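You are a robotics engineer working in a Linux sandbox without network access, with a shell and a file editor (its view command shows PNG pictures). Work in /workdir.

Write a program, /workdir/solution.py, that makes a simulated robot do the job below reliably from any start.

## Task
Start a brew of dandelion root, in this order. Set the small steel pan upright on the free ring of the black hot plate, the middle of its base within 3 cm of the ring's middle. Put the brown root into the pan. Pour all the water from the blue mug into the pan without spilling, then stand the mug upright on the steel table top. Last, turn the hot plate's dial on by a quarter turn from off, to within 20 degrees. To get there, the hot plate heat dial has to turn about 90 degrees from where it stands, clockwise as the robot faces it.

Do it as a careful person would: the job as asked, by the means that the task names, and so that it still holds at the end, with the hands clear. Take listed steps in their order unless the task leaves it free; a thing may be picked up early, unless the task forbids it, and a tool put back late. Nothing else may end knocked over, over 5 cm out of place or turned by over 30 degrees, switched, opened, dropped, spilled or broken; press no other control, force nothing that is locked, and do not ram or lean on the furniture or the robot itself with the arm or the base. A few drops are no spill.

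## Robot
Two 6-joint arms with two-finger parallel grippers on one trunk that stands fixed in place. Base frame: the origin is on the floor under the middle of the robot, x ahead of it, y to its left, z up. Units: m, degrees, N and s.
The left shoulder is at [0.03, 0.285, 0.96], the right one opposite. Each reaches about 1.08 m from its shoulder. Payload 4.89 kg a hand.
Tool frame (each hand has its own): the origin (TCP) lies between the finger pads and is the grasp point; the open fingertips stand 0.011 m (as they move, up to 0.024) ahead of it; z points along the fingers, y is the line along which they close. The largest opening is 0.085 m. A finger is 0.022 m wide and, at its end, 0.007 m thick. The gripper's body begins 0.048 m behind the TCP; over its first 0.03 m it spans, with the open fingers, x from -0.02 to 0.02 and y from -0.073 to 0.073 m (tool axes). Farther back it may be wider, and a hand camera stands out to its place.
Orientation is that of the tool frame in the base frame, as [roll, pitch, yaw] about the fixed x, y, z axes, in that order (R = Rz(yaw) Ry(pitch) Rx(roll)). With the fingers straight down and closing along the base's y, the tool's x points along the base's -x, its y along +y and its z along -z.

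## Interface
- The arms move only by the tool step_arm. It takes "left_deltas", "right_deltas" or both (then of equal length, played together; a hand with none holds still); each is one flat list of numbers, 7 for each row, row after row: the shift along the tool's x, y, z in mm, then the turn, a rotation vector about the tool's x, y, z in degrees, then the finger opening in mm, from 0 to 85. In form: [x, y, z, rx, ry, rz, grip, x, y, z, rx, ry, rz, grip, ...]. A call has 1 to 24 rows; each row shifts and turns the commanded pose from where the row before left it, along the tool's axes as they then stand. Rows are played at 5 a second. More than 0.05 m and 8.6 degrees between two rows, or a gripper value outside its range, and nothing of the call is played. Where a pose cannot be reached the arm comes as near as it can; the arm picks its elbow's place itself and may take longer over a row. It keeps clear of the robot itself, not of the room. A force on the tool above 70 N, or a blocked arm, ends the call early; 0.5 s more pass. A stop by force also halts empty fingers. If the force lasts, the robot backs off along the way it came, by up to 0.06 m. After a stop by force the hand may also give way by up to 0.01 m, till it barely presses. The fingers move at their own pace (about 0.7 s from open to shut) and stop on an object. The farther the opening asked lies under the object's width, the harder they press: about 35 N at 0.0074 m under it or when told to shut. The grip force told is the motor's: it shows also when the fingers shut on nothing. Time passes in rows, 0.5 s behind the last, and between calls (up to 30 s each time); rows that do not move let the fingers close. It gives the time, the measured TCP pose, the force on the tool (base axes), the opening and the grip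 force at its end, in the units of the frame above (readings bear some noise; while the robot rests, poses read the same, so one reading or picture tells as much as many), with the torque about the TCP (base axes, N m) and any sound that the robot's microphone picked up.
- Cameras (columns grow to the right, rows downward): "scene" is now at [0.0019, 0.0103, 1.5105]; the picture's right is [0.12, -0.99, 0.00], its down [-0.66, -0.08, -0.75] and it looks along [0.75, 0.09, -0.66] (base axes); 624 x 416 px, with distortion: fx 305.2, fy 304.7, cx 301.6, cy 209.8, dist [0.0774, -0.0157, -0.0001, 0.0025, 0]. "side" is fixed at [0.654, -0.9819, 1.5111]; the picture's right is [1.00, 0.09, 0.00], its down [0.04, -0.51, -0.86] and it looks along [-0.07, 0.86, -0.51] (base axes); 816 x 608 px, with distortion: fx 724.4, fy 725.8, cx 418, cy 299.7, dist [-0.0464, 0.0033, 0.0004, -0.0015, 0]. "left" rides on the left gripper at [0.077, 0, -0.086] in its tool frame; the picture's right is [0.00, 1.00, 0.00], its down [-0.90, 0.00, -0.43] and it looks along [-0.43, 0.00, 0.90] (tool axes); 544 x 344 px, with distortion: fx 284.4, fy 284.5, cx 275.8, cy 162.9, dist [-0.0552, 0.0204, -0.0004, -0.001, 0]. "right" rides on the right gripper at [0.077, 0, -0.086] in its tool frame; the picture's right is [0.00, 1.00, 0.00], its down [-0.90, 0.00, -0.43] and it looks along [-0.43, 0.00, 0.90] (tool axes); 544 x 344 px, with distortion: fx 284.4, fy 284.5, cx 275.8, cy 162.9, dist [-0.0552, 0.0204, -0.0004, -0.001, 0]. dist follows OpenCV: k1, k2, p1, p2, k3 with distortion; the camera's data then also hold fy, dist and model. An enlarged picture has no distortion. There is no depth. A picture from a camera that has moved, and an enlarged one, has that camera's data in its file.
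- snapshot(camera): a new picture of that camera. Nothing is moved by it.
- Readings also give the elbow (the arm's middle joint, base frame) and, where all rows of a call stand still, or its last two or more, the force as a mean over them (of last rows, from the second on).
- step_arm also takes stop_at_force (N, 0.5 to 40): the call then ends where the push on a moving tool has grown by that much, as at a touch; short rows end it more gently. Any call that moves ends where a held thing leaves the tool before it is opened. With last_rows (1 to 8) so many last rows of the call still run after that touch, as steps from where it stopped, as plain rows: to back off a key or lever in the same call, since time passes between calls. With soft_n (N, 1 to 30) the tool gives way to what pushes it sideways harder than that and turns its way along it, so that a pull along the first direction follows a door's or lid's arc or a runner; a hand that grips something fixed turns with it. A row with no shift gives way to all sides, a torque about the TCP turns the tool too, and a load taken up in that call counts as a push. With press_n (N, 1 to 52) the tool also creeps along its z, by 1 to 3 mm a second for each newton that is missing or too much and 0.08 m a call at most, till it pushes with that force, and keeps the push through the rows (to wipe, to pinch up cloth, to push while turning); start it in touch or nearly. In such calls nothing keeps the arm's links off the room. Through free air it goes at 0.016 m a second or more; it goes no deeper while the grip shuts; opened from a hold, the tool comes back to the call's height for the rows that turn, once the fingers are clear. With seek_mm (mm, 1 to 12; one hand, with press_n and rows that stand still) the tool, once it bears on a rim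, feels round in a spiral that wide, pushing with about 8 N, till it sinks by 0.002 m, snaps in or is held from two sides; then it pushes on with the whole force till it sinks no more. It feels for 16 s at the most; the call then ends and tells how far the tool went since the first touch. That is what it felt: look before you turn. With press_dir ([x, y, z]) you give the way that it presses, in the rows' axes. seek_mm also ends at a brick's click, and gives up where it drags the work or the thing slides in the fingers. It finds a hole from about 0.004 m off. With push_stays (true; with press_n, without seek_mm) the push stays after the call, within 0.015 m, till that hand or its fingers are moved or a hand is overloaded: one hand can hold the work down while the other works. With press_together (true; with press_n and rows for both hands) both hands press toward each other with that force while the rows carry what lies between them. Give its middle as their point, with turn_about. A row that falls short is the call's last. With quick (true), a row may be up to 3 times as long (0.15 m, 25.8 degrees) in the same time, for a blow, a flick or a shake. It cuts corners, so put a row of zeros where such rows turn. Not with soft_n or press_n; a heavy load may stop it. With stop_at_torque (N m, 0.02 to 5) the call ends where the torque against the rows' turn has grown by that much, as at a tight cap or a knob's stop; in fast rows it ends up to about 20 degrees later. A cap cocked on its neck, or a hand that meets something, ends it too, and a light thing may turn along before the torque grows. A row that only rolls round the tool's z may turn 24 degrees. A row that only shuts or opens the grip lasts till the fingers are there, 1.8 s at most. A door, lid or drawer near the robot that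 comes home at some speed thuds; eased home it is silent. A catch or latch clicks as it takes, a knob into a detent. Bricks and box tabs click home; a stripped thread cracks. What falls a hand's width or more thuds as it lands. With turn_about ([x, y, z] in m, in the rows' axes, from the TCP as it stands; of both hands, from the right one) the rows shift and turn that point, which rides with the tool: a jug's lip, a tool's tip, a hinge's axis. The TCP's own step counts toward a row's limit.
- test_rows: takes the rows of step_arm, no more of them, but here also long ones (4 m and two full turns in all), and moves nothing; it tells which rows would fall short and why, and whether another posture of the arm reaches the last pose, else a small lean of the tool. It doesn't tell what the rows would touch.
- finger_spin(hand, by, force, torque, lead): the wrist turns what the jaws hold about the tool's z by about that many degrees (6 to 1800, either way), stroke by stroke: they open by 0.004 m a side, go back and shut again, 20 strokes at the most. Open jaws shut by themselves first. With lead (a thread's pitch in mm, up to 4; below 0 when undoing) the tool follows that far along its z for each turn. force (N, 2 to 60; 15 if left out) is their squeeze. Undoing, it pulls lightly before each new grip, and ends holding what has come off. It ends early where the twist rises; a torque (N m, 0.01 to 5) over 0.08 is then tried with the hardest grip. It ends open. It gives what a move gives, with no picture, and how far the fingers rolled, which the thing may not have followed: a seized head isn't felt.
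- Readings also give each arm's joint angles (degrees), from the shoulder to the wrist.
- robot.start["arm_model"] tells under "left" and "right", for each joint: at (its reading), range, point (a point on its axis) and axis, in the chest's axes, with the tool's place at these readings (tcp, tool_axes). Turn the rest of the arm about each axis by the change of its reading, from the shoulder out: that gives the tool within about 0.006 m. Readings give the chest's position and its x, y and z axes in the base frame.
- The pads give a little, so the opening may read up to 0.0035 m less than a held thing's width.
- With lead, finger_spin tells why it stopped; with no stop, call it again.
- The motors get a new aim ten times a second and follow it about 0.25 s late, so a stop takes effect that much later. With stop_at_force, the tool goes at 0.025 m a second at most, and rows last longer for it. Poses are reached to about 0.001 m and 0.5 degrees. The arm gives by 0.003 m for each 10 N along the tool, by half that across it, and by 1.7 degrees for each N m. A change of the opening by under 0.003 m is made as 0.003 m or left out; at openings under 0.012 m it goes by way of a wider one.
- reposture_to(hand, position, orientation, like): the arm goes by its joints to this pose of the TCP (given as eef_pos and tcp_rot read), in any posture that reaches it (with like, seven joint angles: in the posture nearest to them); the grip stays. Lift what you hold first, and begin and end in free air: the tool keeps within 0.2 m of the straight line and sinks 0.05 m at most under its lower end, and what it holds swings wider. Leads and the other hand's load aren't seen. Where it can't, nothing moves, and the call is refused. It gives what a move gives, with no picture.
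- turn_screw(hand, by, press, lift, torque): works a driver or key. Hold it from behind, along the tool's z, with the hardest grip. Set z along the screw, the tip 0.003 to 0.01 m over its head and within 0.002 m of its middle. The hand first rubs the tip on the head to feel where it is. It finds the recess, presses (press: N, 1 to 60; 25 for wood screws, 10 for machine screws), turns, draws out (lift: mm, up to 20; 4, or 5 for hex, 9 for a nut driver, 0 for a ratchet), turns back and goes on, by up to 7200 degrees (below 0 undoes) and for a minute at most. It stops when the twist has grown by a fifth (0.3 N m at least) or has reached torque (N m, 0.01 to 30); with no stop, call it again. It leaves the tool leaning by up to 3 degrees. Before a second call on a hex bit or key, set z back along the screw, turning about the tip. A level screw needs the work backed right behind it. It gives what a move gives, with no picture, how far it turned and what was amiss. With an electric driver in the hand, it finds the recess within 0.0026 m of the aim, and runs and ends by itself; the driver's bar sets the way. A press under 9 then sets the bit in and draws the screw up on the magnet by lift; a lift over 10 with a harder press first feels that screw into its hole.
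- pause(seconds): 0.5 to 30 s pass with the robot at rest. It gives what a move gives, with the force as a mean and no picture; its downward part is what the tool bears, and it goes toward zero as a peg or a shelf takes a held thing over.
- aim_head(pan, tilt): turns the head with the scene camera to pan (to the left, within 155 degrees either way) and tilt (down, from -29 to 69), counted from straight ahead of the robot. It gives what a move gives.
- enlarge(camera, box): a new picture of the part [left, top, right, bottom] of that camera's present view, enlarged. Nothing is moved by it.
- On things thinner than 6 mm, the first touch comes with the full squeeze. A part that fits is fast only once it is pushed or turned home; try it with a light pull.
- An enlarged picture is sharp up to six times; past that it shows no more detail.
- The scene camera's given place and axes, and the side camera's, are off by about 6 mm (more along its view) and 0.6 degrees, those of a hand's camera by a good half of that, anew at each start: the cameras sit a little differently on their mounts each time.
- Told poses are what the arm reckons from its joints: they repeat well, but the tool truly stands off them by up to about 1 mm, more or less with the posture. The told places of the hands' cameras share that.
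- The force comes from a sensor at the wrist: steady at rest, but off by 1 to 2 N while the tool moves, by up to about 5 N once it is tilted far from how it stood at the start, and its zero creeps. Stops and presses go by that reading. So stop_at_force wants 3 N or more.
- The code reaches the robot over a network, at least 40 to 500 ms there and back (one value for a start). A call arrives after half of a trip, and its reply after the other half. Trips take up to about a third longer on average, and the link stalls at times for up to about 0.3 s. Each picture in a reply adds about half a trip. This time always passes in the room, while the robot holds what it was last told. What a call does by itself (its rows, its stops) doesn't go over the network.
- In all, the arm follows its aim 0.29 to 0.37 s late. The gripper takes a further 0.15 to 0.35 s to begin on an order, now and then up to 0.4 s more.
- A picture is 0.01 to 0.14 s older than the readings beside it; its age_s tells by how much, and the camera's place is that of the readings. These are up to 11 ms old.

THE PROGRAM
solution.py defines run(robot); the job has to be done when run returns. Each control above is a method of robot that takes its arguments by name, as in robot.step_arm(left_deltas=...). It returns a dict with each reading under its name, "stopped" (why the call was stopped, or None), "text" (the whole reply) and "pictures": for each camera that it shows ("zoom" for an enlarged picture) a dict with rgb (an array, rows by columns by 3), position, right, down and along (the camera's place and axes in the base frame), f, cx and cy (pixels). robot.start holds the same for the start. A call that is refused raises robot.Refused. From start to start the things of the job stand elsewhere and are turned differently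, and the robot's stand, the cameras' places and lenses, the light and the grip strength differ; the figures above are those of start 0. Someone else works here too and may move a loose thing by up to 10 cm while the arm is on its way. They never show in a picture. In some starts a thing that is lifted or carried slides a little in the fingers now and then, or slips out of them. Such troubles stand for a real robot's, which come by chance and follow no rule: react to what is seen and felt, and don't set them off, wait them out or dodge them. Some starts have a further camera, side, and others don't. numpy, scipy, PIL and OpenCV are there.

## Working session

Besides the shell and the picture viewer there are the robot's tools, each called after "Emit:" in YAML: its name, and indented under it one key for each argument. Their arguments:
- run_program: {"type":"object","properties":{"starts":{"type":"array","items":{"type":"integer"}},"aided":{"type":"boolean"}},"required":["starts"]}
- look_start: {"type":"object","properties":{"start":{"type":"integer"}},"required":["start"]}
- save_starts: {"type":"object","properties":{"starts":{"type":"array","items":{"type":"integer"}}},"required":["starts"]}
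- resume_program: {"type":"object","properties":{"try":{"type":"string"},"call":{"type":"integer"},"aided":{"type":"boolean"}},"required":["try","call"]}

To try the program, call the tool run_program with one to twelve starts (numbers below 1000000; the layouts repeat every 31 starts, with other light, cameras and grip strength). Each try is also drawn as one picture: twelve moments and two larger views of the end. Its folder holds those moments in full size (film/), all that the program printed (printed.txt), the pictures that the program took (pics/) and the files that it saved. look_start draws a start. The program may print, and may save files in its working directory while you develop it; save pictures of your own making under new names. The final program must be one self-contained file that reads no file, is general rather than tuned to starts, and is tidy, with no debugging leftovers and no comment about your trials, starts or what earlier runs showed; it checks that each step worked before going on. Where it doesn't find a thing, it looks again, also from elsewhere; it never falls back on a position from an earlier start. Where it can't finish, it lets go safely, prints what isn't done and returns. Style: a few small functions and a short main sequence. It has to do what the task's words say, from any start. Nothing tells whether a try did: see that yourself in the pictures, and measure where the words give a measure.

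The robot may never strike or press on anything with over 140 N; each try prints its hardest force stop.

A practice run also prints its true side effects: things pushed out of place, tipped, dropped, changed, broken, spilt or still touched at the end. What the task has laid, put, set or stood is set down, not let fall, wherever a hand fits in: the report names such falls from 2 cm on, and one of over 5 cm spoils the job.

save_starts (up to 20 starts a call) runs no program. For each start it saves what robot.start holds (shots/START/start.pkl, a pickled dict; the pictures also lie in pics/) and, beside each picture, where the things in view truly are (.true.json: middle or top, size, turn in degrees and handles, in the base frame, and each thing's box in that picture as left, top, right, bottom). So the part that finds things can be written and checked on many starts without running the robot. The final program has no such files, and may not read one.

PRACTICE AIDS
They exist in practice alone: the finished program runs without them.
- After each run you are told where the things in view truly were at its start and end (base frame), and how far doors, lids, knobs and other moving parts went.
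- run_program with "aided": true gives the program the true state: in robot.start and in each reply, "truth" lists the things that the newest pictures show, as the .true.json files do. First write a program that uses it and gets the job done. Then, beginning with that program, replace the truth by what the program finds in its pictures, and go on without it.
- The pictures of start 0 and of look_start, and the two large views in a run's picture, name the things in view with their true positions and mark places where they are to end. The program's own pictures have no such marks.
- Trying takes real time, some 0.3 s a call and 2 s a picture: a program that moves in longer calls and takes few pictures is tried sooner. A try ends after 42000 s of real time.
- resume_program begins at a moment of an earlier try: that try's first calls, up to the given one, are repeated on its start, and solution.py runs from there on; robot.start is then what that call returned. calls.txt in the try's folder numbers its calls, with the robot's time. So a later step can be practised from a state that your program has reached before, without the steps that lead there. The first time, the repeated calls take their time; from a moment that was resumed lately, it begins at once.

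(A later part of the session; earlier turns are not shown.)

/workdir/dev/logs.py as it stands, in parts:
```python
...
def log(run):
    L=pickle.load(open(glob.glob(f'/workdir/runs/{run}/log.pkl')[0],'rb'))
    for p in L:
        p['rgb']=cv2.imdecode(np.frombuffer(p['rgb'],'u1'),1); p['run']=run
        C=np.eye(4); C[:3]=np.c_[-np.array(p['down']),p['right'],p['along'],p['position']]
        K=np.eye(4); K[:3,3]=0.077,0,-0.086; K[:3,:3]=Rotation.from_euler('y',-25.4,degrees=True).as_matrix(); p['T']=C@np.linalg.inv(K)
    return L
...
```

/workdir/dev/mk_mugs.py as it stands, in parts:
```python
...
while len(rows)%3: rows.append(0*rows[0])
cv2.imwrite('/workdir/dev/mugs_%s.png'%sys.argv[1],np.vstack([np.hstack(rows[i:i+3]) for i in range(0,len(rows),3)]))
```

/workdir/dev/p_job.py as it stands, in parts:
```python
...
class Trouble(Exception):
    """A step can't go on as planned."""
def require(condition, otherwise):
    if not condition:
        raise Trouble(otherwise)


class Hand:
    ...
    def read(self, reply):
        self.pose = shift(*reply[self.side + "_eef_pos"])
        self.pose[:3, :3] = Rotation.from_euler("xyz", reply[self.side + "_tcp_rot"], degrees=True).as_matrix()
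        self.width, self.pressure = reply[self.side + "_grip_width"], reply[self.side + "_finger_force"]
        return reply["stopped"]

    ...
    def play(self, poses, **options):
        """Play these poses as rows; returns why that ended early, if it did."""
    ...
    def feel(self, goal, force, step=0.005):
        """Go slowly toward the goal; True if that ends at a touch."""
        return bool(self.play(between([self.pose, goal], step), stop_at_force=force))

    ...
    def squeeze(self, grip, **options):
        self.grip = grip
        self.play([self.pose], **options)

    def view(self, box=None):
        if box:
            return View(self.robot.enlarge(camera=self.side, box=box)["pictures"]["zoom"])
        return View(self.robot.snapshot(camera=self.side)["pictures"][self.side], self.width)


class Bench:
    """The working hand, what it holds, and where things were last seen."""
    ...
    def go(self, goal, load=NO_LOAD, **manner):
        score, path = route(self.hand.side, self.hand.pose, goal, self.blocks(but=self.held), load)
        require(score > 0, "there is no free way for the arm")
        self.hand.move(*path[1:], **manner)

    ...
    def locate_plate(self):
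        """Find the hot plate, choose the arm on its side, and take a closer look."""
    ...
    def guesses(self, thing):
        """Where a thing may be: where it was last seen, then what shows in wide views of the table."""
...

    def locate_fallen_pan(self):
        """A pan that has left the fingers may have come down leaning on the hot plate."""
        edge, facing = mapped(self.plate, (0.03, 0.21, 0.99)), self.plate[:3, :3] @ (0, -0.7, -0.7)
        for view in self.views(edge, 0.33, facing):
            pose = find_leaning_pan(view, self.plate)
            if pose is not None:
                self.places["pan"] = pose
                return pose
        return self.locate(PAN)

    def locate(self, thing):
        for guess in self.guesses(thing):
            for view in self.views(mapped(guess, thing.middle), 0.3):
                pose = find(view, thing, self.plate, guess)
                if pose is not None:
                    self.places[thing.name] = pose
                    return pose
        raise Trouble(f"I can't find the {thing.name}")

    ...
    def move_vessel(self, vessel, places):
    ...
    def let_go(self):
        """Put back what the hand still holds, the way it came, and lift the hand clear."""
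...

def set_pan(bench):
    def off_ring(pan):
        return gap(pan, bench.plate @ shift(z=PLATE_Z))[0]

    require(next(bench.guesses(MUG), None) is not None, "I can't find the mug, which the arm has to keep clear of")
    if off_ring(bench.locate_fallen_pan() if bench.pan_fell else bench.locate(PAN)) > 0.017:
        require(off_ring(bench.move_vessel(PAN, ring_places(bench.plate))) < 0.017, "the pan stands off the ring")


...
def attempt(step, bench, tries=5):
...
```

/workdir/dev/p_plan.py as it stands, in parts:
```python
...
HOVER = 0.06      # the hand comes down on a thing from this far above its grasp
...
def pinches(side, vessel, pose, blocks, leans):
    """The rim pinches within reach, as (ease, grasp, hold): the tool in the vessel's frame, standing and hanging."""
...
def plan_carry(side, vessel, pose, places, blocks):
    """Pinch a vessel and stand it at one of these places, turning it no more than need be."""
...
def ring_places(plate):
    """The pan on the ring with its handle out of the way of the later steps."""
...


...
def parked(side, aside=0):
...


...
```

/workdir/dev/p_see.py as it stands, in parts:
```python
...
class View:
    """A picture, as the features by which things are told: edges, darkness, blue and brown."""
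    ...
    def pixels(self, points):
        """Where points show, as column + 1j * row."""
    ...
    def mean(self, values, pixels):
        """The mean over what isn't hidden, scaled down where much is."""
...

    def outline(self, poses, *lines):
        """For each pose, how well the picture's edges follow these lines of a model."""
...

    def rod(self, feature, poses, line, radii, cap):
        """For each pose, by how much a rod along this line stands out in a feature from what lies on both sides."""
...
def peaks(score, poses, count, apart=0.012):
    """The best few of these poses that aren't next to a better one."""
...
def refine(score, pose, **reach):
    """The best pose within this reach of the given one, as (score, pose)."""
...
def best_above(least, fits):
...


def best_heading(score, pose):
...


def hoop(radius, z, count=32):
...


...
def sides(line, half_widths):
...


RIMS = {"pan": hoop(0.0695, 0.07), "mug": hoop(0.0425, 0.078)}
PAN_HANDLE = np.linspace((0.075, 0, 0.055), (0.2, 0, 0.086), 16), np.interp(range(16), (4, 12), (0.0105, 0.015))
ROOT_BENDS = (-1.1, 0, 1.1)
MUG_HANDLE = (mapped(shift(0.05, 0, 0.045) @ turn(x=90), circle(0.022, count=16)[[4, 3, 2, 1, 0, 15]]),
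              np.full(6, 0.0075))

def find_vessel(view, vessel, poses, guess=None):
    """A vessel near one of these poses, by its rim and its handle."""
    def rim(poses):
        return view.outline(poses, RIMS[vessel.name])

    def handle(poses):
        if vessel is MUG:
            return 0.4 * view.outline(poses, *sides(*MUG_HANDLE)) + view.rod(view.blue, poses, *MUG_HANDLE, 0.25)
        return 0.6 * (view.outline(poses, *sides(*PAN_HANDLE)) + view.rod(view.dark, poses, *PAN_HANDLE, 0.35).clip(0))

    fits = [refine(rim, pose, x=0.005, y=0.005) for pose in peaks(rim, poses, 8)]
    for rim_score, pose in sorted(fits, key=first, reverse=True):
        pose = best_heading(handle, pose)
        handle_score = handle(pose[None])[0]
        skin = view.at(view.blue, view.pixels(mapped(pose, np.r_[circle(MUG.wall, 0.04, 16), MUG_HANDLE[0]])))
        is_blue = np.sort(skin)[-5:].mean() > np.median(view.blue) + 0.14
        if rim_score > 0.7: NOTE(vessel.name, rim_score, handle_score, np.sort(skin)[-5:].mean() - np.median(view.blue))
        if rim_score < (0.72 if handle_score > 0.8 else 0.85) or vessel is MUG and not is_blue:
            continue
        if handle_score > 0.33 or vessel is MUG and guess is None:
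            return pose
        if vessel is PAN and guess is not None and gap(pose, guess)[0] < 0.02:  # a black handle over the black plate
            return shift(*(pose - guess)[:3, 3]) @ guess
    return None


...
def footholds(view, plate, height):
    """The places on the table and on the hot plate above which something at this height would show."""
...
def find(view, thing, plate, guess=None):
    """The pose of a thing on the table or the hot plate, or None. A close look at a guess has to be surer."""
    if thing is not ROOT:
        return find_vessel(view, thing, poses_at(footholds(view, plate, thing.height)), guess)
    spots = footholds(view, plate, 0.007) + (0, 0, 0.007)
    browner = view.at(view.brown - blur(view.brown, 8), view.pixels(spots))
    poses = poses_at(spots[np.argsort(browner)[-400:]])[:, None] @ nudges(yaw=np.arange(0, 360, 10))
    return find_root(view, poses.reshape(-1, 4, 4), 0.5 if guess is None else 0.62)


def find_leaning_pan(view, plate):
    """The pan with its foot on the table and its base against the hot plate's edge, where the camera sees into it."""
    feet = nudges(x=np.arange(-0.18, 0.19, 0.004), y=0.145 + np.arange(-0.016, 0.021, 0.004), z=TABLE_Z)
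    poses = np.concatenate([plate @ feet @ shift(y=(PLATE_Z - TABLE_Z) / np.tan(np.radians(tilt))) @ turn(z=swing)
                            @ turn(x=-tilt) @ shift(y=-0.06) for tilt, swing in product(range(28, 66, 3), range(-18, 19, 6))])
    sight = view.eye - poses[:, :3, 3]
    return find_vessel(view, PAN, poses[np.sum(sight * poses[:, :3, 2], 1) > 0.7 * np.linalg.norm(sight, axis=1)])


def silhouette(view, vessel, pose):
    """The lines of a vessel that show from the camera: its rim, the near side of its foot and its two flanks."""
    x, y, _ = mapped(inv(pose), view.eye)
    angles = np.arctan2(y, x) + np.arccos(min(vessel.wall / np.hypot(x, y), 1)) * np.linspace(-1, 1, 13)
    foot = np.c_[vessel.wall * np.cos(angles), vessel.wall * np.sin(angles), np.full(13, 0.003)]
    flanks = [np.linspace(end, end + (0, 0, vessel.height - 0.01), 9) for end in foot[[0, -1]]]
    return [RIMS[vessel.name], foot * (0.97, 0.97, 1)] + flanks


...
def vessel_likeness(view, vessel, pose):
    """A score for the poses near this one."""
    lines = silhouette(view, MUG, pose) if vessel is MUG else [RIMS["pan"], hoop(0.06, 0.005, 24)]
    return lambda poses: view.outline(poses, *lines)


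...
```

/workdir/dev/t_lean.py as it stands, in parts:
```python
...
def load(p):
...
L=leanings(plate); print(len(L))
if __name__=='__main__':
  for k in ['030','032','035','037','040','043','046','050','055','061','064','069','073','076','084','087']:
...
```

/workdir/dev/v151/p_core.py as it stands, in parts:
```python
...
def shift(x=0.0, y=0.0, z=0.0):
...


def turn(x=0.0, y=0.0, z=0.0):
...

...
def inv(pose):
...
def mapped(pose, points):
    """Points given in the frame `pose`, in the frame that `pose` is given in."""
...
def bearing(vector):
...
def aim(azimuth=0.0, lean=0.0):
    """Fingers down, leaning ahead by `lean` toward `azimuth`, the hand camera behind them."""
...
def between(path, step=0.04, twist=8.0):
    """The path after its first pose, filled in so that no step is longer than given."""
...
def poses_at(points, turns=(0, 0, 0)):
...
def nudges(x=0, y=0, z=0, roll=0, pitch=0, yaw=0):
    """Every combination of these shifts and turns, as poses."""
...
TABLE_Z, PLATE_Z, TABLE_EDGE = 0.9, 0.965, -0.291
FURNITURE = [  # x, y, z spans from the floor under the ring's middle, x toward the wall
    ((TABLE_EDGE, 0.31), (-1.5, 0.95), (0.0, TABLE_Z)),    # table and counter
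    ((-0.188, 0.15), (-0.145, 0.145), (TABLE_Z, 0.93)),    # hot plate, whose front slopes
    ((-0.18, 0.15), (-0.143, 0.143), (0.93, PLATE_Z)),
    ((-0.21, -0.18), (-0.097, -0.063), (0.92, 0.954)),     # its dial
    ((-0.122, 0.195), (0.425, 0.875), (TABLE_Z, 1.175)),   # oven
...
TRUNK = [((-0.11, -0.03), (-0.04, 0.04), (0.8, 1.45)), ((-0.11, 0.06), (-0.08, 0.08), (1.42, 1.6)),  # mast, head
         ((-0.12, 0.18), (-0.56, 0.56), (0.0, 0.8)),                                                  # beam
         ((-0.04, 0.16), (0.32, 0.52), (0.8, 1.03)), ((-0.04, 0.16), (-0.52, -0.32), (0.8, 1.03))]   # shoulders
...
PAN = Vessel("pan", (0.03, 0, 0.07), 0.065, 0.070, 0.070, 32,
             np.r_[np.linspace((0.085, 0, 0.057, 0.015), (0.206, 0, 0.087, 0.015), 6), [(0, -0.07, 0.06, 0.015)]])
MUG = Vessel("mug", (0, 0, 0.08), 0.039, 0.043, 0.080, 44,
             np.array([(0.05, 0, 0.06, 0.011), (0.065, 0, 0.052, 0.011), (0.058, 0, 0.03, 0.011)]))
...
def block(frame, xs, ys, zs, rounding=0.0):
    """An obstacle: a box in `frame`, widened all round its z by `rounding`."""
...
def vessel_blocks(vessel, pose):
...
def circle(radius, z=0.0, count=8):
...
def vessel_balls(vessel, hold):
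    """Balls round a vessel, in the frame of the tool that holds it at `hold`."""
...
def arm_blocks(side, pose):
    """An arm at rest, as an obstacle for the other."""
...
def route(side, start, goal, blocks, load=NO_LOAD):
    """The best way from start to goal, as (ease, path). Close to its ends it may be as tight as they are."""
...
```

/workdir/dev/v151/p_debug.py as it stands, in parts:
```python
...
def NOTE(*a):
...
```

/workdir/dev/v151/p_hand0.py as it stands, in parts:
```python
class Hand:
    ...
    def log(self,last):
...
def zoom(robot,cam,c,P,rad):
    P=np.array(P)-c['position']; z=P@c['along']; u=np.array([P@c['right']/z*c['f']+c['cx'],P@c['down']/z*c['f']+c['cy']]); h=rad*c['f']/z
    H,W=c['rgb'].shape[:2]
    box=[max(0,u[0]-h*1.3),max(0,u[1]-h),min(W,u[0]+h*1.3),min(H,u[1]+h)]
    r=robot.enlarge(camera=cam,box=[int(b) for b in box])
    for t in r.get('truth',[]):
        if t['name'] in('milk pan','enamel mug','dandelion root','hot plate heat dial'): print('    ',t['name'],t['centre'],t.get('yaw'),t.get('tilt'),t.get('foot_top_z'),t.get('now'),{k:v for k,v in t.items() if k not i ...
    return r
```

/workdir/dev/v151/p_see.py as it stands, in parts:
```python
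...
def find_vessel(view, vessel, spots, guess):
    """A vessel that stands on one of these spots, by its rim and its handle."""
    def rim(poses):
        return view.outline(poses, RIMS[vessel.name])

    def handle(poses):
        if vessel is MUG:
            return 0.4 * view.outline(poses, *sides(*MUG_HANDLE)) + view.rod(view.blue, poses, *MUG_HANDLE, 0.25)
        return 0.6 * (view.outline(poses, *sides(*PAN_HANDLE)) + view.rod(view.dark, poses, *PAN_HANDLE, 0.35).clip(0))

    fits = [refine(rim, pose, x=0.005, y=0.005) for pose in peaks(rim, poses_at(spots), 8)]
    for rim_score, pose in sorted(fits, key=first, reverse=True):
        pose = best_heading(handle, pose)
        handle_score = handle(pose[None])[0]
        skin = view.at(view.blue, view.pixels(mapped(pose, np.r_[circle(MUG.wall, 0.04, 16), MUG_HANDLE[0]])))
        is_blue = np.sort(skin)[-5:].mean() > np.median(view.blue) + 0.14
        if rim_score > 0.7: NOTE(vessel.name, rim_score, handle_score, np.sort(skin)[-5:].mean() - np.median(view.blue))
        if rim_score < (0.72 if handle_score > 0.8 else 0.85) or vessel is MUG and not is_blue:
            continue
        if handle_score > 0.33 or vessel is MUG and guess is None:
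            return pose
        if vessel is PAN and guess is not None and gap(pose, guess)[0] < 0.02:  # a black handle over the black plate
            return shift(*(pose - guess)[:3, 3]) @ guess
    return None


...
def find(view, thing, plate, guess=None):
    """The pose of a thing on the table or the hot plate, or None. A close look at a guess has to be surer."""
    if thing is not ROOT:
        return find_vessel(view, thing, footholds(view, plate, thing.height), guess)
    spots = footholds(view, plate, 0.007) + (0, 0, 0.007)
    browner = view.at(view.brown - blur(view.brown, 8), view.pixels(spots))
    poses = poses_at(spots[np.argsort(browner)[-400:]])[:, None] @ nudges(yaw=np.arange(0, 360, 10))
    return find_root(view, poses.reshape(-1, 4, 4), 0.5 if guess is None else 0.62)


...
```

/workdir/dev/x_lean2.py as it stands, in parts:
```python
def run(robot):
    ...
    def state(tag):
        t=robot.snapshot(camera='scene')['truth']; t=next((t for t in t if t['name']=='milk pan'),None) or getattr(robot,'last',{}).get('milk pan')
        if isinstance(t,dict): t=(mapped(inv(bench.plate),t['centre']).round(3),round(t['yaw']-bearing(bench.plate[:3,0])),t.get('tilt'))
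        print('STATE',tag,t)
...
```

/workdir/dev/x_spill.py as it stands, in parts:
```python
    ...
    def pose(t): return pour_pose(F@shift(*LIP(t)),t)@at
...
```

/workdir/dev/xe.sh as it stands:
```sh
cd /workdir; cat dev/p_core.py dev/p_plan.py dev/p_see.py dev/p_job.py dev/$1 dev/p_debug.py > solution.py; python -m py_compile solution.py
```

```bash
cd /workdir; cp dev/final_151.py solution.py; for s in 1 2 3 4 5 6; do echo == $s; grep -E "DROP|STATE|RECOV|FAIL|again|STOP|= pan" runs/154_start$s/debug.txt | cut -c1-150; done
```

```text
== 1
  = pan 0.094 0.244 0.900 -178 err 2 -8 2
  = pan 0.094 0.244 0.900 -180 err 2 -7 0
DROP at [0.041 0.192 1.134]
STATE landed (array([-0.043,  0.229,  0.949]), -178, 0)
I can't find the pan. I'll try again.
I can't see the pan where it was. I'll try again.
FAILED
== 2
  = pan 0.132 0.343 0.900 168 err 5 -2 -12
  = pan 0.134 0.343 0.900 168 err 2 -2 -12
DROP at [0.005 0.138 1.045]
STATE landed (array([-0.129,  0.243,  0.941]), 145, 41)
  = pan 0.003 -0.006 0.965 98 err 1 3 -2
RECOVERED
== 3
  = pan 0.105 0.245 0.900 -180 err -2 0 0
  = pan 0.105 0.246 0.900 -180 err -1 -0 0
DROP at [0.046 0.184 1.134]
STATE landed (array([-0.103,  0.224,  0.942]), 176, 46)
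  = pan 0.012 -0.006 0.965 74 err -0 -3 1
RECOVERED
  = pan 0.073 0.267 0.900 166 err -3 -1 -0
  = pan 0.074 0.267 0.900 166 err -3 -2 -0
DROP at [0.016 0.177 1.044]
STATE landed (array([-0.061,  0.278,  0.944]), 158, 83)
I can't find the pan. I'll try again.
I can't find the pan. I'll try again.
FAILED
== 4
  = pan 0.051 0.251 0.900 180 err -2 -3 0
  = pan 0.051 0.251 0.900 180 err -2 -2 0
DROP at [1.000e-03 1.790e-01 1.084e+00]
STATE landed (array([-0.117,  0.231,  0.941]), 171, 41)
  = pan 0.001 -0.003 0.965 66 err -1 0 -0
RECOVERED
  = pan 0.020 0.275 0.900 172 err -3 -6 2
  = pan 0.019 0.272 0.900 170 err -2 -3 -0
DROP at [-0.022  0.155  1.044]
STATE landed (array([-0.067,  0.255,  0.949]), 163, 0)
  = pan 0.005 0.231 0.900 162 err -1 -1 -1
  = pan -0.002 -0.001 0.965 96 err -2 1 1
RECOVERED
  = pan 0.061 0.270 0.900 166 err -3 -3 1
  = pan 0.061 0.270 0.900 166 err -3 -2 1
DROP at [0.009 0.124 1.045]
STATE landed (array([-0.058,  0.167,  1.014]), 125, 0)
  = pan -0.013 0.105 0.965 126 err -2 -5 1
  = pan -0.003 -0.003 0.965 92 err -2 2 -0
RECOVERED
  = pan 0.043 0.272 0.900 170 err -2 -4 1
  = pan 0.045 0.272 0.900 170 err -3 -4 1
DROP at [-0.014  0.166  1.044]
STATE landed (array([-0.124,  0.26 ,  0.944]), -178, 83)
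I can't find the pan. I'll try again.
I can't find the pan. I'll try again.
FAILED
== 5
  = pan 0.101 0.283 0.900 180 err -0 -2 0
  = pan 0.101 0.282 0.900 180 err 1 -1 0
DROP at [0.021 0.177 1.044]
STATE landed (array([-0.104,  0.219,  0.949]), -174, 0)
I can't see the pan where it was. I'll try again.
  = pan -0.027 0.220 0.900 -174 err -2 4 -0
  = pan 0.000 -0.002 0.965 -122 err 2 1 -0
RECOVERED
  = pan 0.041 0.268 0.900 -164 err -3 1 -0
  = pan 0.041 0.269 0.900 -164 err -3 0 -0
STATE landed (array([0.032, 0.237, 0.949]), -164, 0)
  = pan 0.109 0.253 0.900 -164 err -4 3 -0
  = pan -0.000 -0.002 0.965 -120 err 1 3 -2
RECOVERED
  = pan 0.083 0.269 0.900 174 err -3 -1 2
  = pan 0.082 0.269 0.900 172 err -3 -1 0
DROP at [0.005 0.136 1.044]
STATE landed (array([-0.04 ,  0.075,  1.014]), -152, 0)
  = pan 0.032 0.106 0.965 -152 err -3 3 0
  = pan -0.001 -0.001 0.965 -122 err 1 0 1
RECOVERED
  = pan 0.013 0.271 0.900 180 err -3 -1 1
  = pan 0.013 0.270 0.900 180 err -2 -1 1
DROP at [-0.026  0.145  1.044]
STATE landed (array([-0.073,  0.233,  0.941]), 162, 42)
  = pan 0.003 -0.004 0.965 62 err 0 -2 1
RECOVERED
  = pan 0.057 0.269 0.900 170 err -3 -1 1
== 6
  = pan -0.063 0.322 0.900 -180 err 0 -1 0
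  = pan -0.063 0.323 0.900 -180 err 0 -2 0
DROP at [-0.056  0.143  1.045]
STATE landed (array([-0.113,  0.097,  1.014]), -146, 0)
  = pan -0.045 0.137 0.965 -148 err -4 2 -2
  = pan 0.004 -0.003 0.965 -122 err 0 3 -0
RECOVERED
  = pan 0.030 0.271 0.900 176 err -3 -3 -1
  = pan 0.029 0.272 0.900 178 err -2 -3 1
DROP at [-0.022  0.183  1.044]
STATE landed (array([-0.122,  0.297,  0.944]), 175, 83)
I can't find the pan. I'll try again.
I can't find the pan. I'll try again.
FAILED
```

View /workdir/runs/154_start3/film.png

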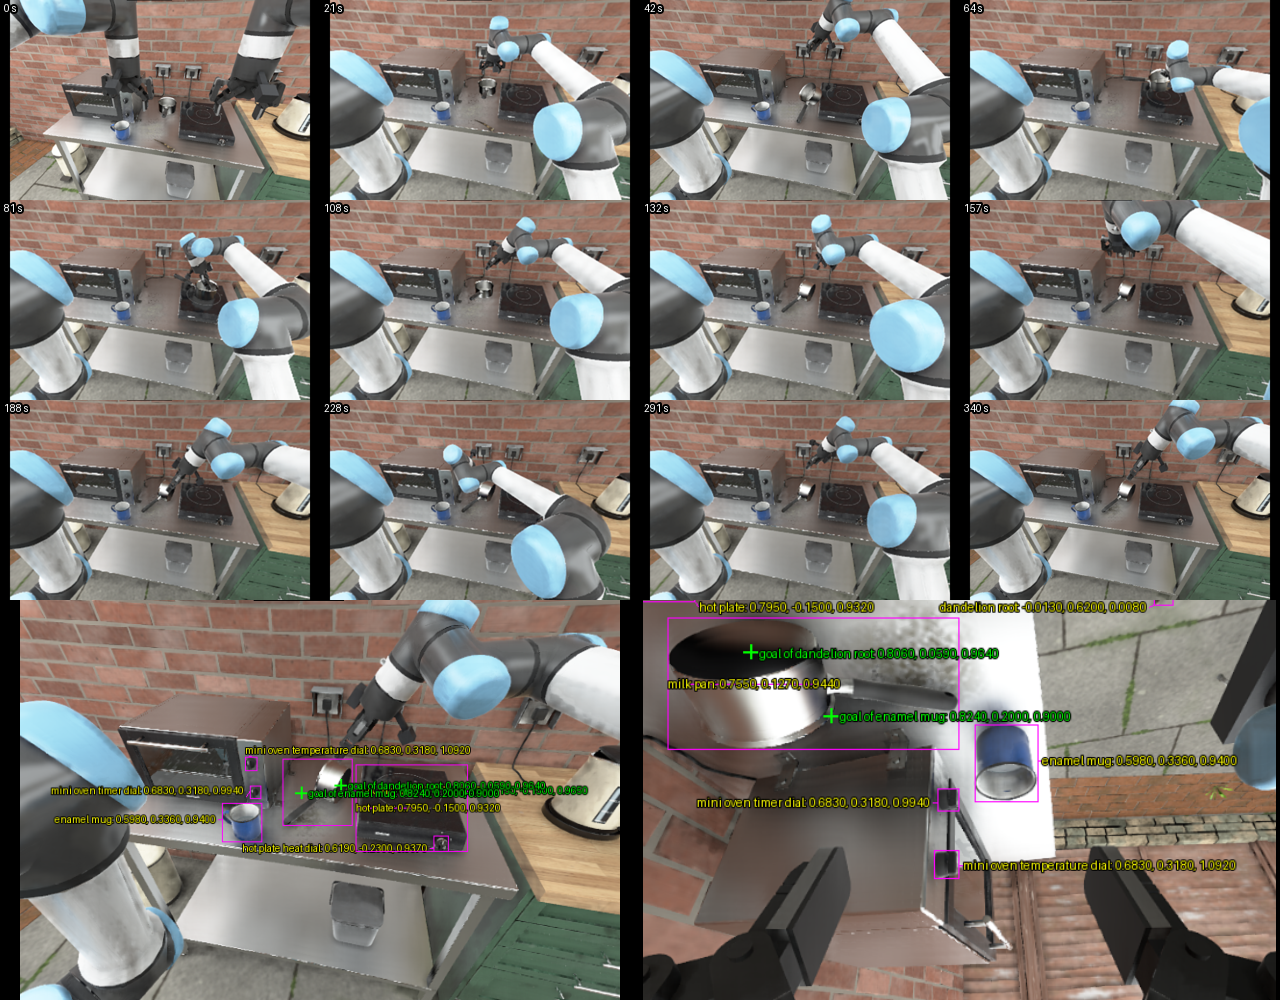

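```bash
cd /workdir; cat > dev/mod.sh <<'E'
cd /workdir; cat dev/p_core.py dev/p_plan.py dev/p_see.py dev/p_job.py | grep -v 'NOTE(' > dev/cur.py
E
sh dev/mod.sh; cat > dev/e_lean.py <<'E'
import sys,glob,pickle,cv2,numpy as np
sys.path.insert(0,'/workdir/dev'); from cur import *
def data(pat='15[3-9]_*'):
    for d in sorted(glob.glob('/workdir/runs/'+pat)):
        try: L=pickle.load(open(d+'/log.pkl','rb'))
        except FileNotFoundError: continue
        plate=None
        for p in L:
            for t in p.get('truth',[]):
                if t['name']=='hot plate heat dial':
                    ax=-np.array(t['axis'][:2]); plate=shift(*t['centre'][:2])@turn(z=bearing(ax))@shift(0.196,0.08)
            if p['where'].startswith('view<views<locate_fallen_pan') and plate is not None:
                p=dict(p,rgb=cv2.imdecode(np.frombuffer(p['rgb'],'u1'),1))
                yield d[14:],p,plate,next((t for t in p['truth'] if t['name']=='milk pan'),None)
if __name__=='__main__':
    ims=[]
    for d,p,plate,t in data():
        v=View(p,p['width']); P=find_leaning_pan(v,plate); im=p['rgb'][:,:,::-1].copy()
        print(d,p['call'],t and (t['tilt'] if 'tilt' in t else 0),None if P is None else ((inv(plate)@P)[:3,3].round(3),round(np.degrees(np.arccos(P[2,2])))))
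        if P is not None:
            for line in (RIMS['pan'],PAN_HANDLE[0],hoop(0.06,0.005)):
                for q in v.pixels(mapped(P,line)): cv2.circle(im,(int(q.real),int(q.imag)),2,(0,255,0),-1)
        cv2.putText(im,f"{d} {p['call']}",(4,24),0,0.9,(0,0,255),2); ims.append(cv2.resize(im,None,fx=0.5,fy=0.5,interpolation=cv2.INTER_AREA))
    while len(ims)%5: ims.append(0*ims[0])
    cv2.imwrite('/workdir/dev/lean.png',np.vstack([np.hstack(ims[i:i+5]) for i in range(0,len(ims),5)]))
E
python dev/e_lean.py
```

```text
154_start1 29 0 None
154_start1 32 0 (array([0.018, 0.215, 0.93 ]), 31)
154_start1 38 0 None
154_start2 26 41 None
154_start2 29 41 (array([-0.07 ,  0.166,  0.944]), 46)
154_start3 26 46 (array([-0.03 ,  0.194,  0.936]), 37)
154_start3 67 83 None
154_start3 69 83 None
154_start3 91 83 None
154_start3 94 83 None
154_start3 116 83 None
154_start3 119 83 None
154_start4 27 41 (array([-0.046,  0.187,  0.938]), 40)
154_start4 69 0 None
154_start4 71 0 None
154_start4 114 0 None
154_start4 116 0 None
154_start4 162 83 None
154_start4 164 83 None
154_start4 186 83 None
154_start4 188 83 None
154_start4 210 83 None
154_start4 212 83 None
154_start5 26 0 None
154_start5 29 0 (array([-0.024,  0.194,  0.931]), 31)
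154_start5 36 0 None
154_start5 39 0 None
154_start5 116 0 None
154_start5 119 0 None
154_start5 172 42 (array([0.003, 0.183, 0.939]), 40)
154_start6 26 0 None
154_start6 29 0 None
154_start6 78 83 None
154_start6 81 83 None
154_start6 100 83 None
154_start6 103 83 None
154_start6 122 83 None
154_start6 125 83 None
```

View /workdir/dev/lean.png

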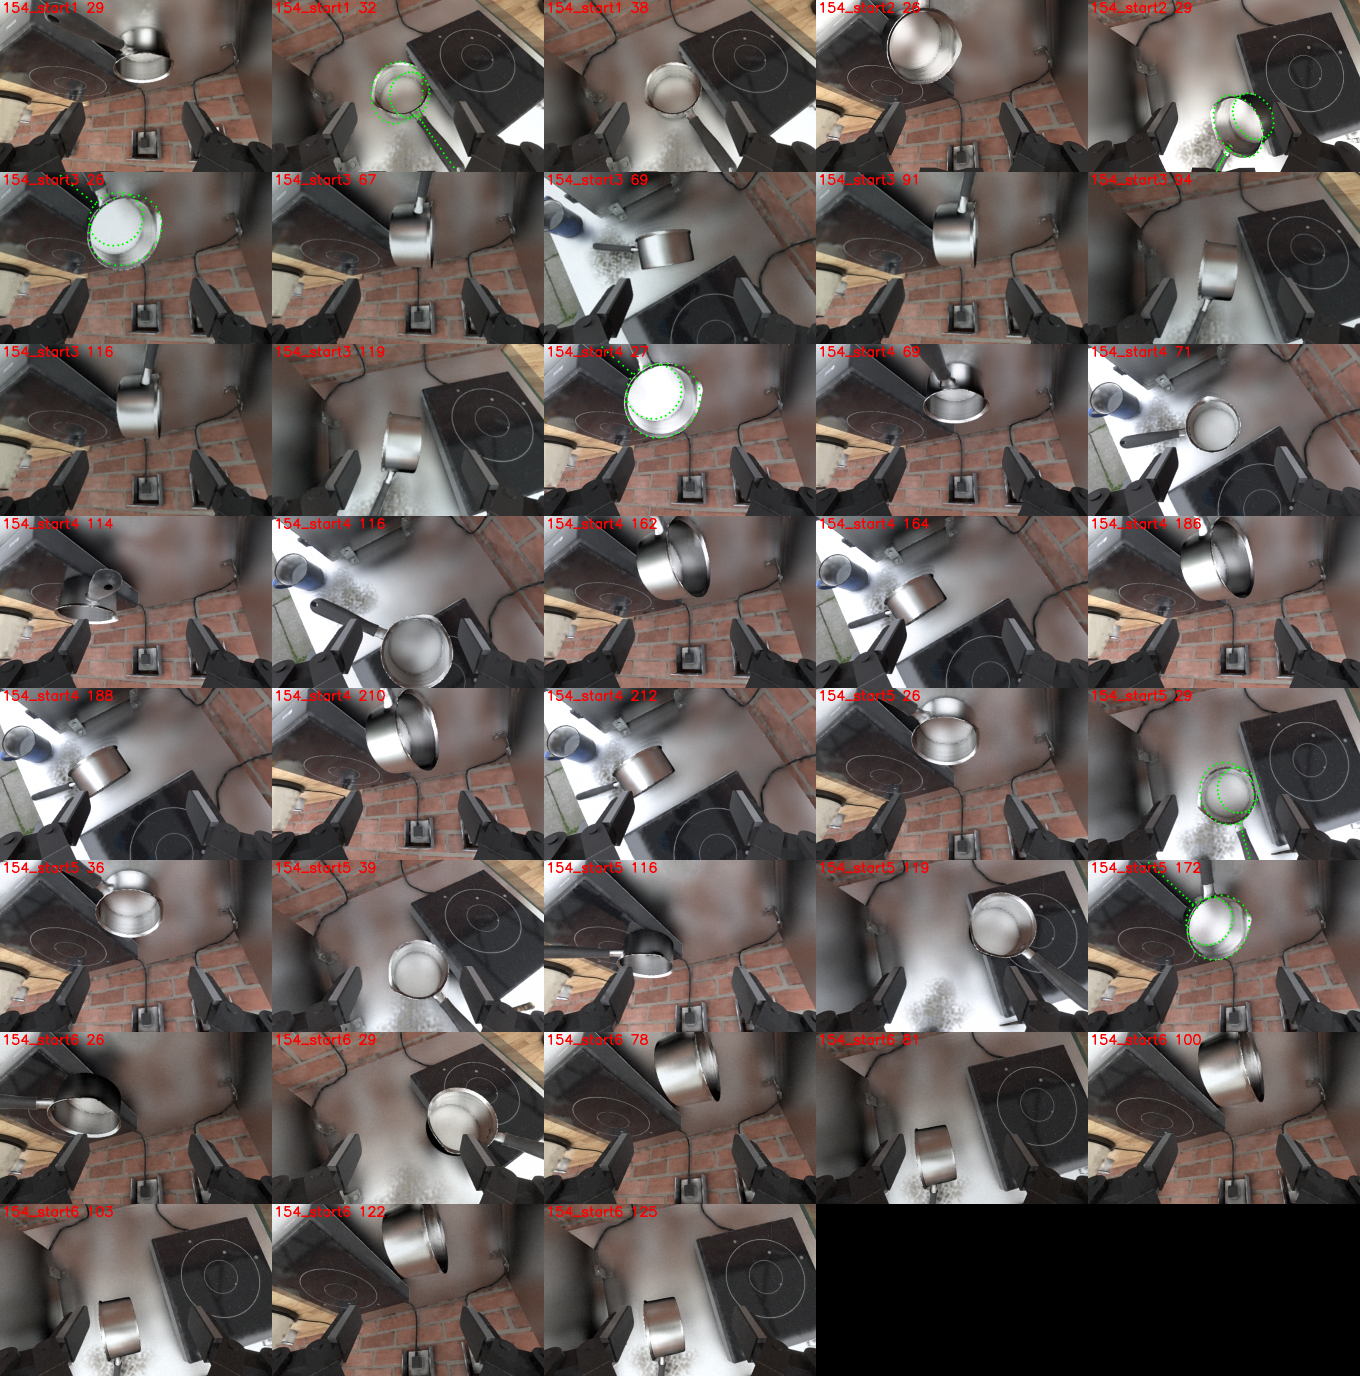

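```bash
cd /workdir; python - <<'E'
import sys; sys.path.insert(0,'dev')
from e_lean import *
seen=set()
for d,p,plate,t in data():
    if t and t.get('tilt',0)>10 and (d,t['tilt']) not in seen:
        seen.add((d,t['tilt'])); print(d,plate[:3,3].round(3),t); print([q for q in p['truth'] if q['name']=='pan'])
E
```

```text
154_start2 [ 0.815 -0.2    0.   ] {'name': 'milk pan', 'centre': [0.683, 0.043, 0.941], 'size': [0.288, 0.145, 0.098], 'yaw': 145.0, 'tilt': 41, 'foot_top_z': [0.803, 1.078], 'handles': [[0.618, 0.102, 0.923]]}
[{'name': 'pan', 'top': [0.737, -0.025, 0.944], 'size': [0.093, 0.093], 'yaw': 145.0}]
154_start3 [ 0.815 -0.15   0.   ] {'name': 'milk pan', 'centre': [0.713, 0.073, 0.942], 'size': [0.288, 0.145, 0.098], 'yaw': 176.0, 'tilt': 46, 'foot_top_z': [0.802, 1.082], 'handles': [[0.628, 0.092, 0.924]]}
[{'name': 'pan', 'top': [0.793, 0.037, 0.947], 'size': [0.093, 0.093], 'yaw': 176.0}]
154_start3 [ 0.815 -0.15   0.   ] {'name': 'milk pan', 'centre': [0.755, 0.127, 0.944], 'size': [0.288, 0.145, 0.098], 'yaw': 158.0, 'tilt': 83, 'foot_top_z': [0.828, 1.061], 'handles': [[0.688, 0.182, 0.926]]}
[{'name': 'pan', 'top': [0.806, 0.059, 0.964], 'size': [0.093, 0.093], 'yaw': 158.0}]
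154_start4 [ 0.815 -0.15   0.   ] {'name': 'milk pan', 'centre': [0.693, 0.082, 0.941], 'size': [0.288, 0.145, 0.098], 'yaw': 171.0, 'tilt': 41, 'foot_top_z': [0.803, 1.078], 'handles': [[0.609, 0.107, 0.923]]}
[{'name': 'pan', 'top': [0.77, 0.042, 0.944], 'size': [0.093, 0.093], 'yaw': 171.0}]
154_start4 [ 0.815 -0.15   0.   ] {'name': 'milk pan', 'centre': [0.686, 0.111, 0.944], 'size': [0.288, 0.145, 0.098], 'yaw': -178.0, 'tilt': 83, 'foot_top_z': [0.828, 1.061], 'handles': [[0.601, 0.135, 0.926]]}
[{'name': 'pan', 'top': [0.759, 0.07, 0.964], 'size': [0.093, 0.093], 'yaw': -178.0}]
154_start5 [ 0.865 -0.25   0.   ] {'name': 'milk pan', 'centre': [0.791, -0.014, 0.941], 'size': [0.288, 0.145, 0.098], 'yaw': 162.0, 'tilt': 42, 'foot_top_z': [0.803, 1.079], 'handles': [[0.712, 0.024, 0.923]]}
[{'name': 'pan', 'top': [0.861, -0.065, 0.944], 'size': [0.093, 0.093], 'yaw': 162.0}]
154_start6 [ 0.815 -0.2    0.   ] {'name': 'milk pan', 'centre': [0.693, 0.1, 0.944], 'size': [0.288, 0.145, 0.098], 'yaw': 175.0, 'tilt': 83, 'foot_top_z': [0.828, 1.061], 'handles': [[0.613, 0.134, 0.926]]}
[{'name': 'pan', 'top': [0.761, 0.049, 0.964], 'size': [0.093, 0.093], 'yaw': 175.0}]
```

```bash
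cd /workdir; cat > dev/t_lean3.py <<'E'
import sys,numpy as np
sys.path.insert(0,'/workdir/dev'); from cur import *
from scipy.optimize import least_squares
def pose_from(t,top):
    def P(v): return shift(*v[:3])@turn(z=v[3])@turn(x=-t['tilt'])@turn(z=v[4])
    def r(v):
        p=P(v); return np.r_[mapped(p,(0,0,0.005))-top['top'],mapped(p,(0.16,0,0.076))-t['handles'][0],((bearing(p[:3,0])-t['yaw']+180)%360-180)/1000]
    return P(min((least_squares(r,[*top['top'],a,160]) for a in (-40,0,40)),key=lambda s:s.cost).x)
if __name__=='__main__':
  from e_lean import data
  seen=set()
  for d,p,plate,t in data():
    if t and t.get('tilt',0)>10 and (d,t['tilt']) not in seen:
        seen.add((d,t['tilt'])); pose=pose_from(t,[q for q in p['truth'] if q['name']=='pan'][0])
        mug=[q for q in p['truth'] if q['name']=='enamel mug']
        print(d,t['tilt'],(inv(plate)@pose)[:3,3].round(3),'dir %.0f'%bearing(pose[:3,2]),end=' ')
        for side in ('right','left'):
            other='left' if side=='right' else 'right'
            blocks=[block(np.eye(4),*s) for s in TRUNK]+[block(plate,*s) for s in FURNITURE]+arm_blocks(other,parked(other))+vessel_blocks(MUG,plate@shift(-0.21,0.45,0.9))
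            f=pinches(side,PAN,pose,blocks,(10,22,33,42,50,-33,-45)); g=pinches(side,PAN,pose,blocks,(60,-60))
            p=plan_carry(side,PAN,pose,ring_places(plate),blocks)
            print(side,len(f),len(g),p and round(p.score,2),end=' | ')
        print()
E
python dev/t_lean3.py
```

```text
154_start2 41 [-0.078  0.172  0.94 ] dir 93 right 97 26 0.81 | left 94 22 0.72 | 
154_start3 46 [-0.021  0.184  0.944] dir 116 right 78 18 0.74 | left 75 22 0.69 | 
154_start3 83 [-0.011  0.204  0.963] dir 70 right 0 0 None | left 0 0 None | 
154_start4 41 [-0.043  0.189  0.94 ] dir 118 right 100 23 0.79 | left 112 23 0.73 | 
154_start4 83 [-0.056  0.215  0.963] dir 94 right 0 0 None | left 0 0 None | 
154_start5 42 [-0.003  0.182  0.94 ] dir 107 right 68 18 0.75 | left 17 8 0.39 | 
154_start6 83 [-0.054  0.244  0.963] dir 87 right 0 0 None | left 0 0 None | 
```

```bash
cd /workdir; python - <<'E'
import re
def sub(f,a,b,n=1):
    s=open(f).read(); assert s.count(a)==n,(f,a,s.count(a)); open(f,'w').write(s.replace(a,b))
s=open('dev/p_see.py').read()
i=s.index('def find_leaning_pan'); j=s.index('def silhouette')
s=s[:i]+'''def find_tipped_pan(views, plate):
    """The pan if several views agree that it leans on the hot plate's edge or lies on its side there, or else None."""
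    def body(poses):
        return np.mean([view.outline(poses, RIMS["pan"], PAN_FLOOR) for view in views], 0)

    def handle(poses):
        return np.mean([handle_likeness(view, PAN, poses) for view in views], 0)

    spots = plate @ nudges(x=np.arange(-0.2, 0.2, 0.005), y=np.arange(0.14, 0.31, 0.005), z=TABLE_Z)
    attitudes = [shift(z=0.062 * np.sin(np.radians(tilt))) @ turn(z=swing) @ turn(x=-tilt)
                 for tilt, swing in product((0, 28, 36, 44, 52, 83), range(-36, 37, 9))]
    rough = peaks(body, (spots[:, None] @ attitudes).reshape(-1, 4, 4), 3)
    pose = best_above(0.4, [refine(body, pose, x=0.006, y=0.006, roll=5, pitch=5) for pose in rough])
    return None if pose is None or pose[2, 2] > 0.96 else best_heading(handle, pose)


'''+s[j:]
open('dev/p_see.py','w').write(s)
sub('dev/p_see.py','''def find_vessel(view, vessel, poses, guess=None):
    """A vessel near one of these poses, by its rim and its handle."""
    def rim(poses):
        return view.outline(poses, RIMS[vessel.name])

    def handle(poses):
        if vessel is MUG:
            return 0.4 * view.outline(poses, *sides(*MUG_HANDLE)) + view.rod(view.blue, poses, *MUG_HANDLE, 0.25)
        return 0.6 * (view.outline(poses, *sides(*PAN_HANDLE)) + view.rod(view.dark, poses, *PAN_HANDLE, 0.35).clip(0))

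''','''def handle_likeness(view, vessel, poses):
    if vessel is MUG:
        return 0.4 * view.outline(poses, *sides(*MUG_HANDLE)) + view.rod(view.blue, poses, *MUG_HANDLE, 0.25)
    return 0.6 * (view.outline(poses, *sides(*PAN_HANDLE)) + view.rod(view.dark, poses, *PAN_HANDLE, 0.35).clip(0))


def find_vessel(view, vessel, spots, guess):
    """A vessel that stands on one of these spots, by its rim and its handle."""
    def rim(poses):
        return view.outline(poses, RIMS[vessel.name])

    handle = partial(handle_likeness, view, vessel)
''')
sub('dev/p_see.py',"peaks(rim, poses, 8)]","peaks(rim, poses_at(spots), 8)]")
sub('dev/p_see.py',"return find_vessel(view, thing, poses_at(footholds(view, plate, thing.height)), guess)","return find_vessel(view, thing, footholds(view, plate, thing.height), guess)")
sub('dev/p_see.py','[RIMS["pan"], hoop(0.06, 0.005, 24)]','[RIMS["pan"], PAN_FLOOR]')
sub('dev/p_see.py','PAN_HANDLE = np','PAN_FLOOR = hoop(0.06, 0.005, 24)\nPAN_HANDLE = np')
s=open('dev/p_job.py').read()
i=s.index('    def locate_fallen_pan'); j=s.index('    def locate(self')
s=s[:i]+s[j:]
s=s.replace('''def set_pan(bench):
''','''def tip_back(bench, pan):
    """Push the pan, which lies on its side, at the top of its rim, so that it tips back toward its base."""
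    top = shift(*mapped(pan, PAN.middle)) @ turn(z=bearing(pan[:3, 2])) @ shift(z=PAN.rim - 0.015)
    tool = aim(-90, 25) @ shift(z=-0.024)
    bench.go(top @ shift(0.03, 0, HOVER) @ tool, grip=0)
    require(not bench.hand.feel(top @ shift(0.03) @ tool, 3.5), "the hand met something on its way down to the pan")
    bench.hand.feel(top @ shift(-0.08, 0, 0.005) @ tool, 10)


def locate_fallen_pan(bench):
    """A pan that has left the fingers may have come down on the hot plate's edge and tipped."""
    spot = mapped(bench.plate, (-0.03, 0.23, PLATE_Z))
    views = [view for facing in circle(0.5, -0.87, 4) for view in bench.views(spot, 0.45, facing, 1)]
    pan = find_tipped_pan(views, bench.plate) if views else None
    NOTE('fallen', None if pan is None else ((inv(bench.plate) @ pan)[:3, 3].round(3), pan[:3, 2].round(2), bearing(pan[:3, 0])))
    if pan is None:
        return bench.locate(PAN)
    bench.places["pan"] = pan
    if pan[2, 2] < 0.3:
        tip_back(bench, pan)
        raise Trouble("the pan lay on its side")
    return pan


def set_pan(bench):
''').replace("bench.locate_fallen_pan() if","locate_fallen_pan(bench) if")
open('dev/p_job.py','w').write(s)
E
cat > dev/x_lean2.py <<'E'


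def run(robot):
    bench=Bench(robot); bench.locate_plate(); next(bench.guesses(MUG)); home=bench.locate(PAN)
    rng=np.random.default_rng(int(1000*robot.start['left_eef_pos'][0]))
    def state(tag):
        t=robot.snapshot(camera='scene')['truth']; t=next((t for t in t if t['name']=='milk pan'),None)
        if isinstance(t,dict): t=(mapped(inv(bench.plate),t['centre']).round(3),round(t['yaw']-bearing(bench.plate[:3,0])),t.get('tilt'))
        print('STATE',tag,t)
    plain=Bench.carry
    for y in rng.uniform(0.15,0.2,4):
        def carry(self,goal):
            Bench.carry=plain
            _,path=route(self.hand.side,self.hand.pose,goal,self.blocks(but=self.held),vessel_balls(self.held,self.hold))
            P=between(path,0.005,1); k=next(i for i,p in enumerate(P) if (inv(self.plate)@p@inv(self.hold))[1,3]<y)
            self.hand.play(P[3:k:4]+[P[k]]); self.hand.squeeze(20); self.hand.grip=0
            print('DROP at',(inv(self.plate)@P[k]@inv(self.hold))[:3,3].round(3))
            raise Trouble('dropped')
        Bench.carry=carry
        try:
            set_pan(bench)
        except Trouble: bench.let_go(); state('landed')
        Bench.carry=plain
        try: attempt(set_pan,bench,4); print('RECOVERED')
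        except Trouble: print('FAILED'); return
        try: attempt(lambda bench:(bench.locate(PAN),bench.move_vessel(PAN,[bench.plate@shift(x,0.27,TABLE_Z)@turn(z=a) for x in [rng.uniform(0.0,0.12)] for a in (170,180,190)])),bench,2)
        except Trouble: return
E
sh dev/xe.sh x_lean2.py
```

```text
(no output)
```

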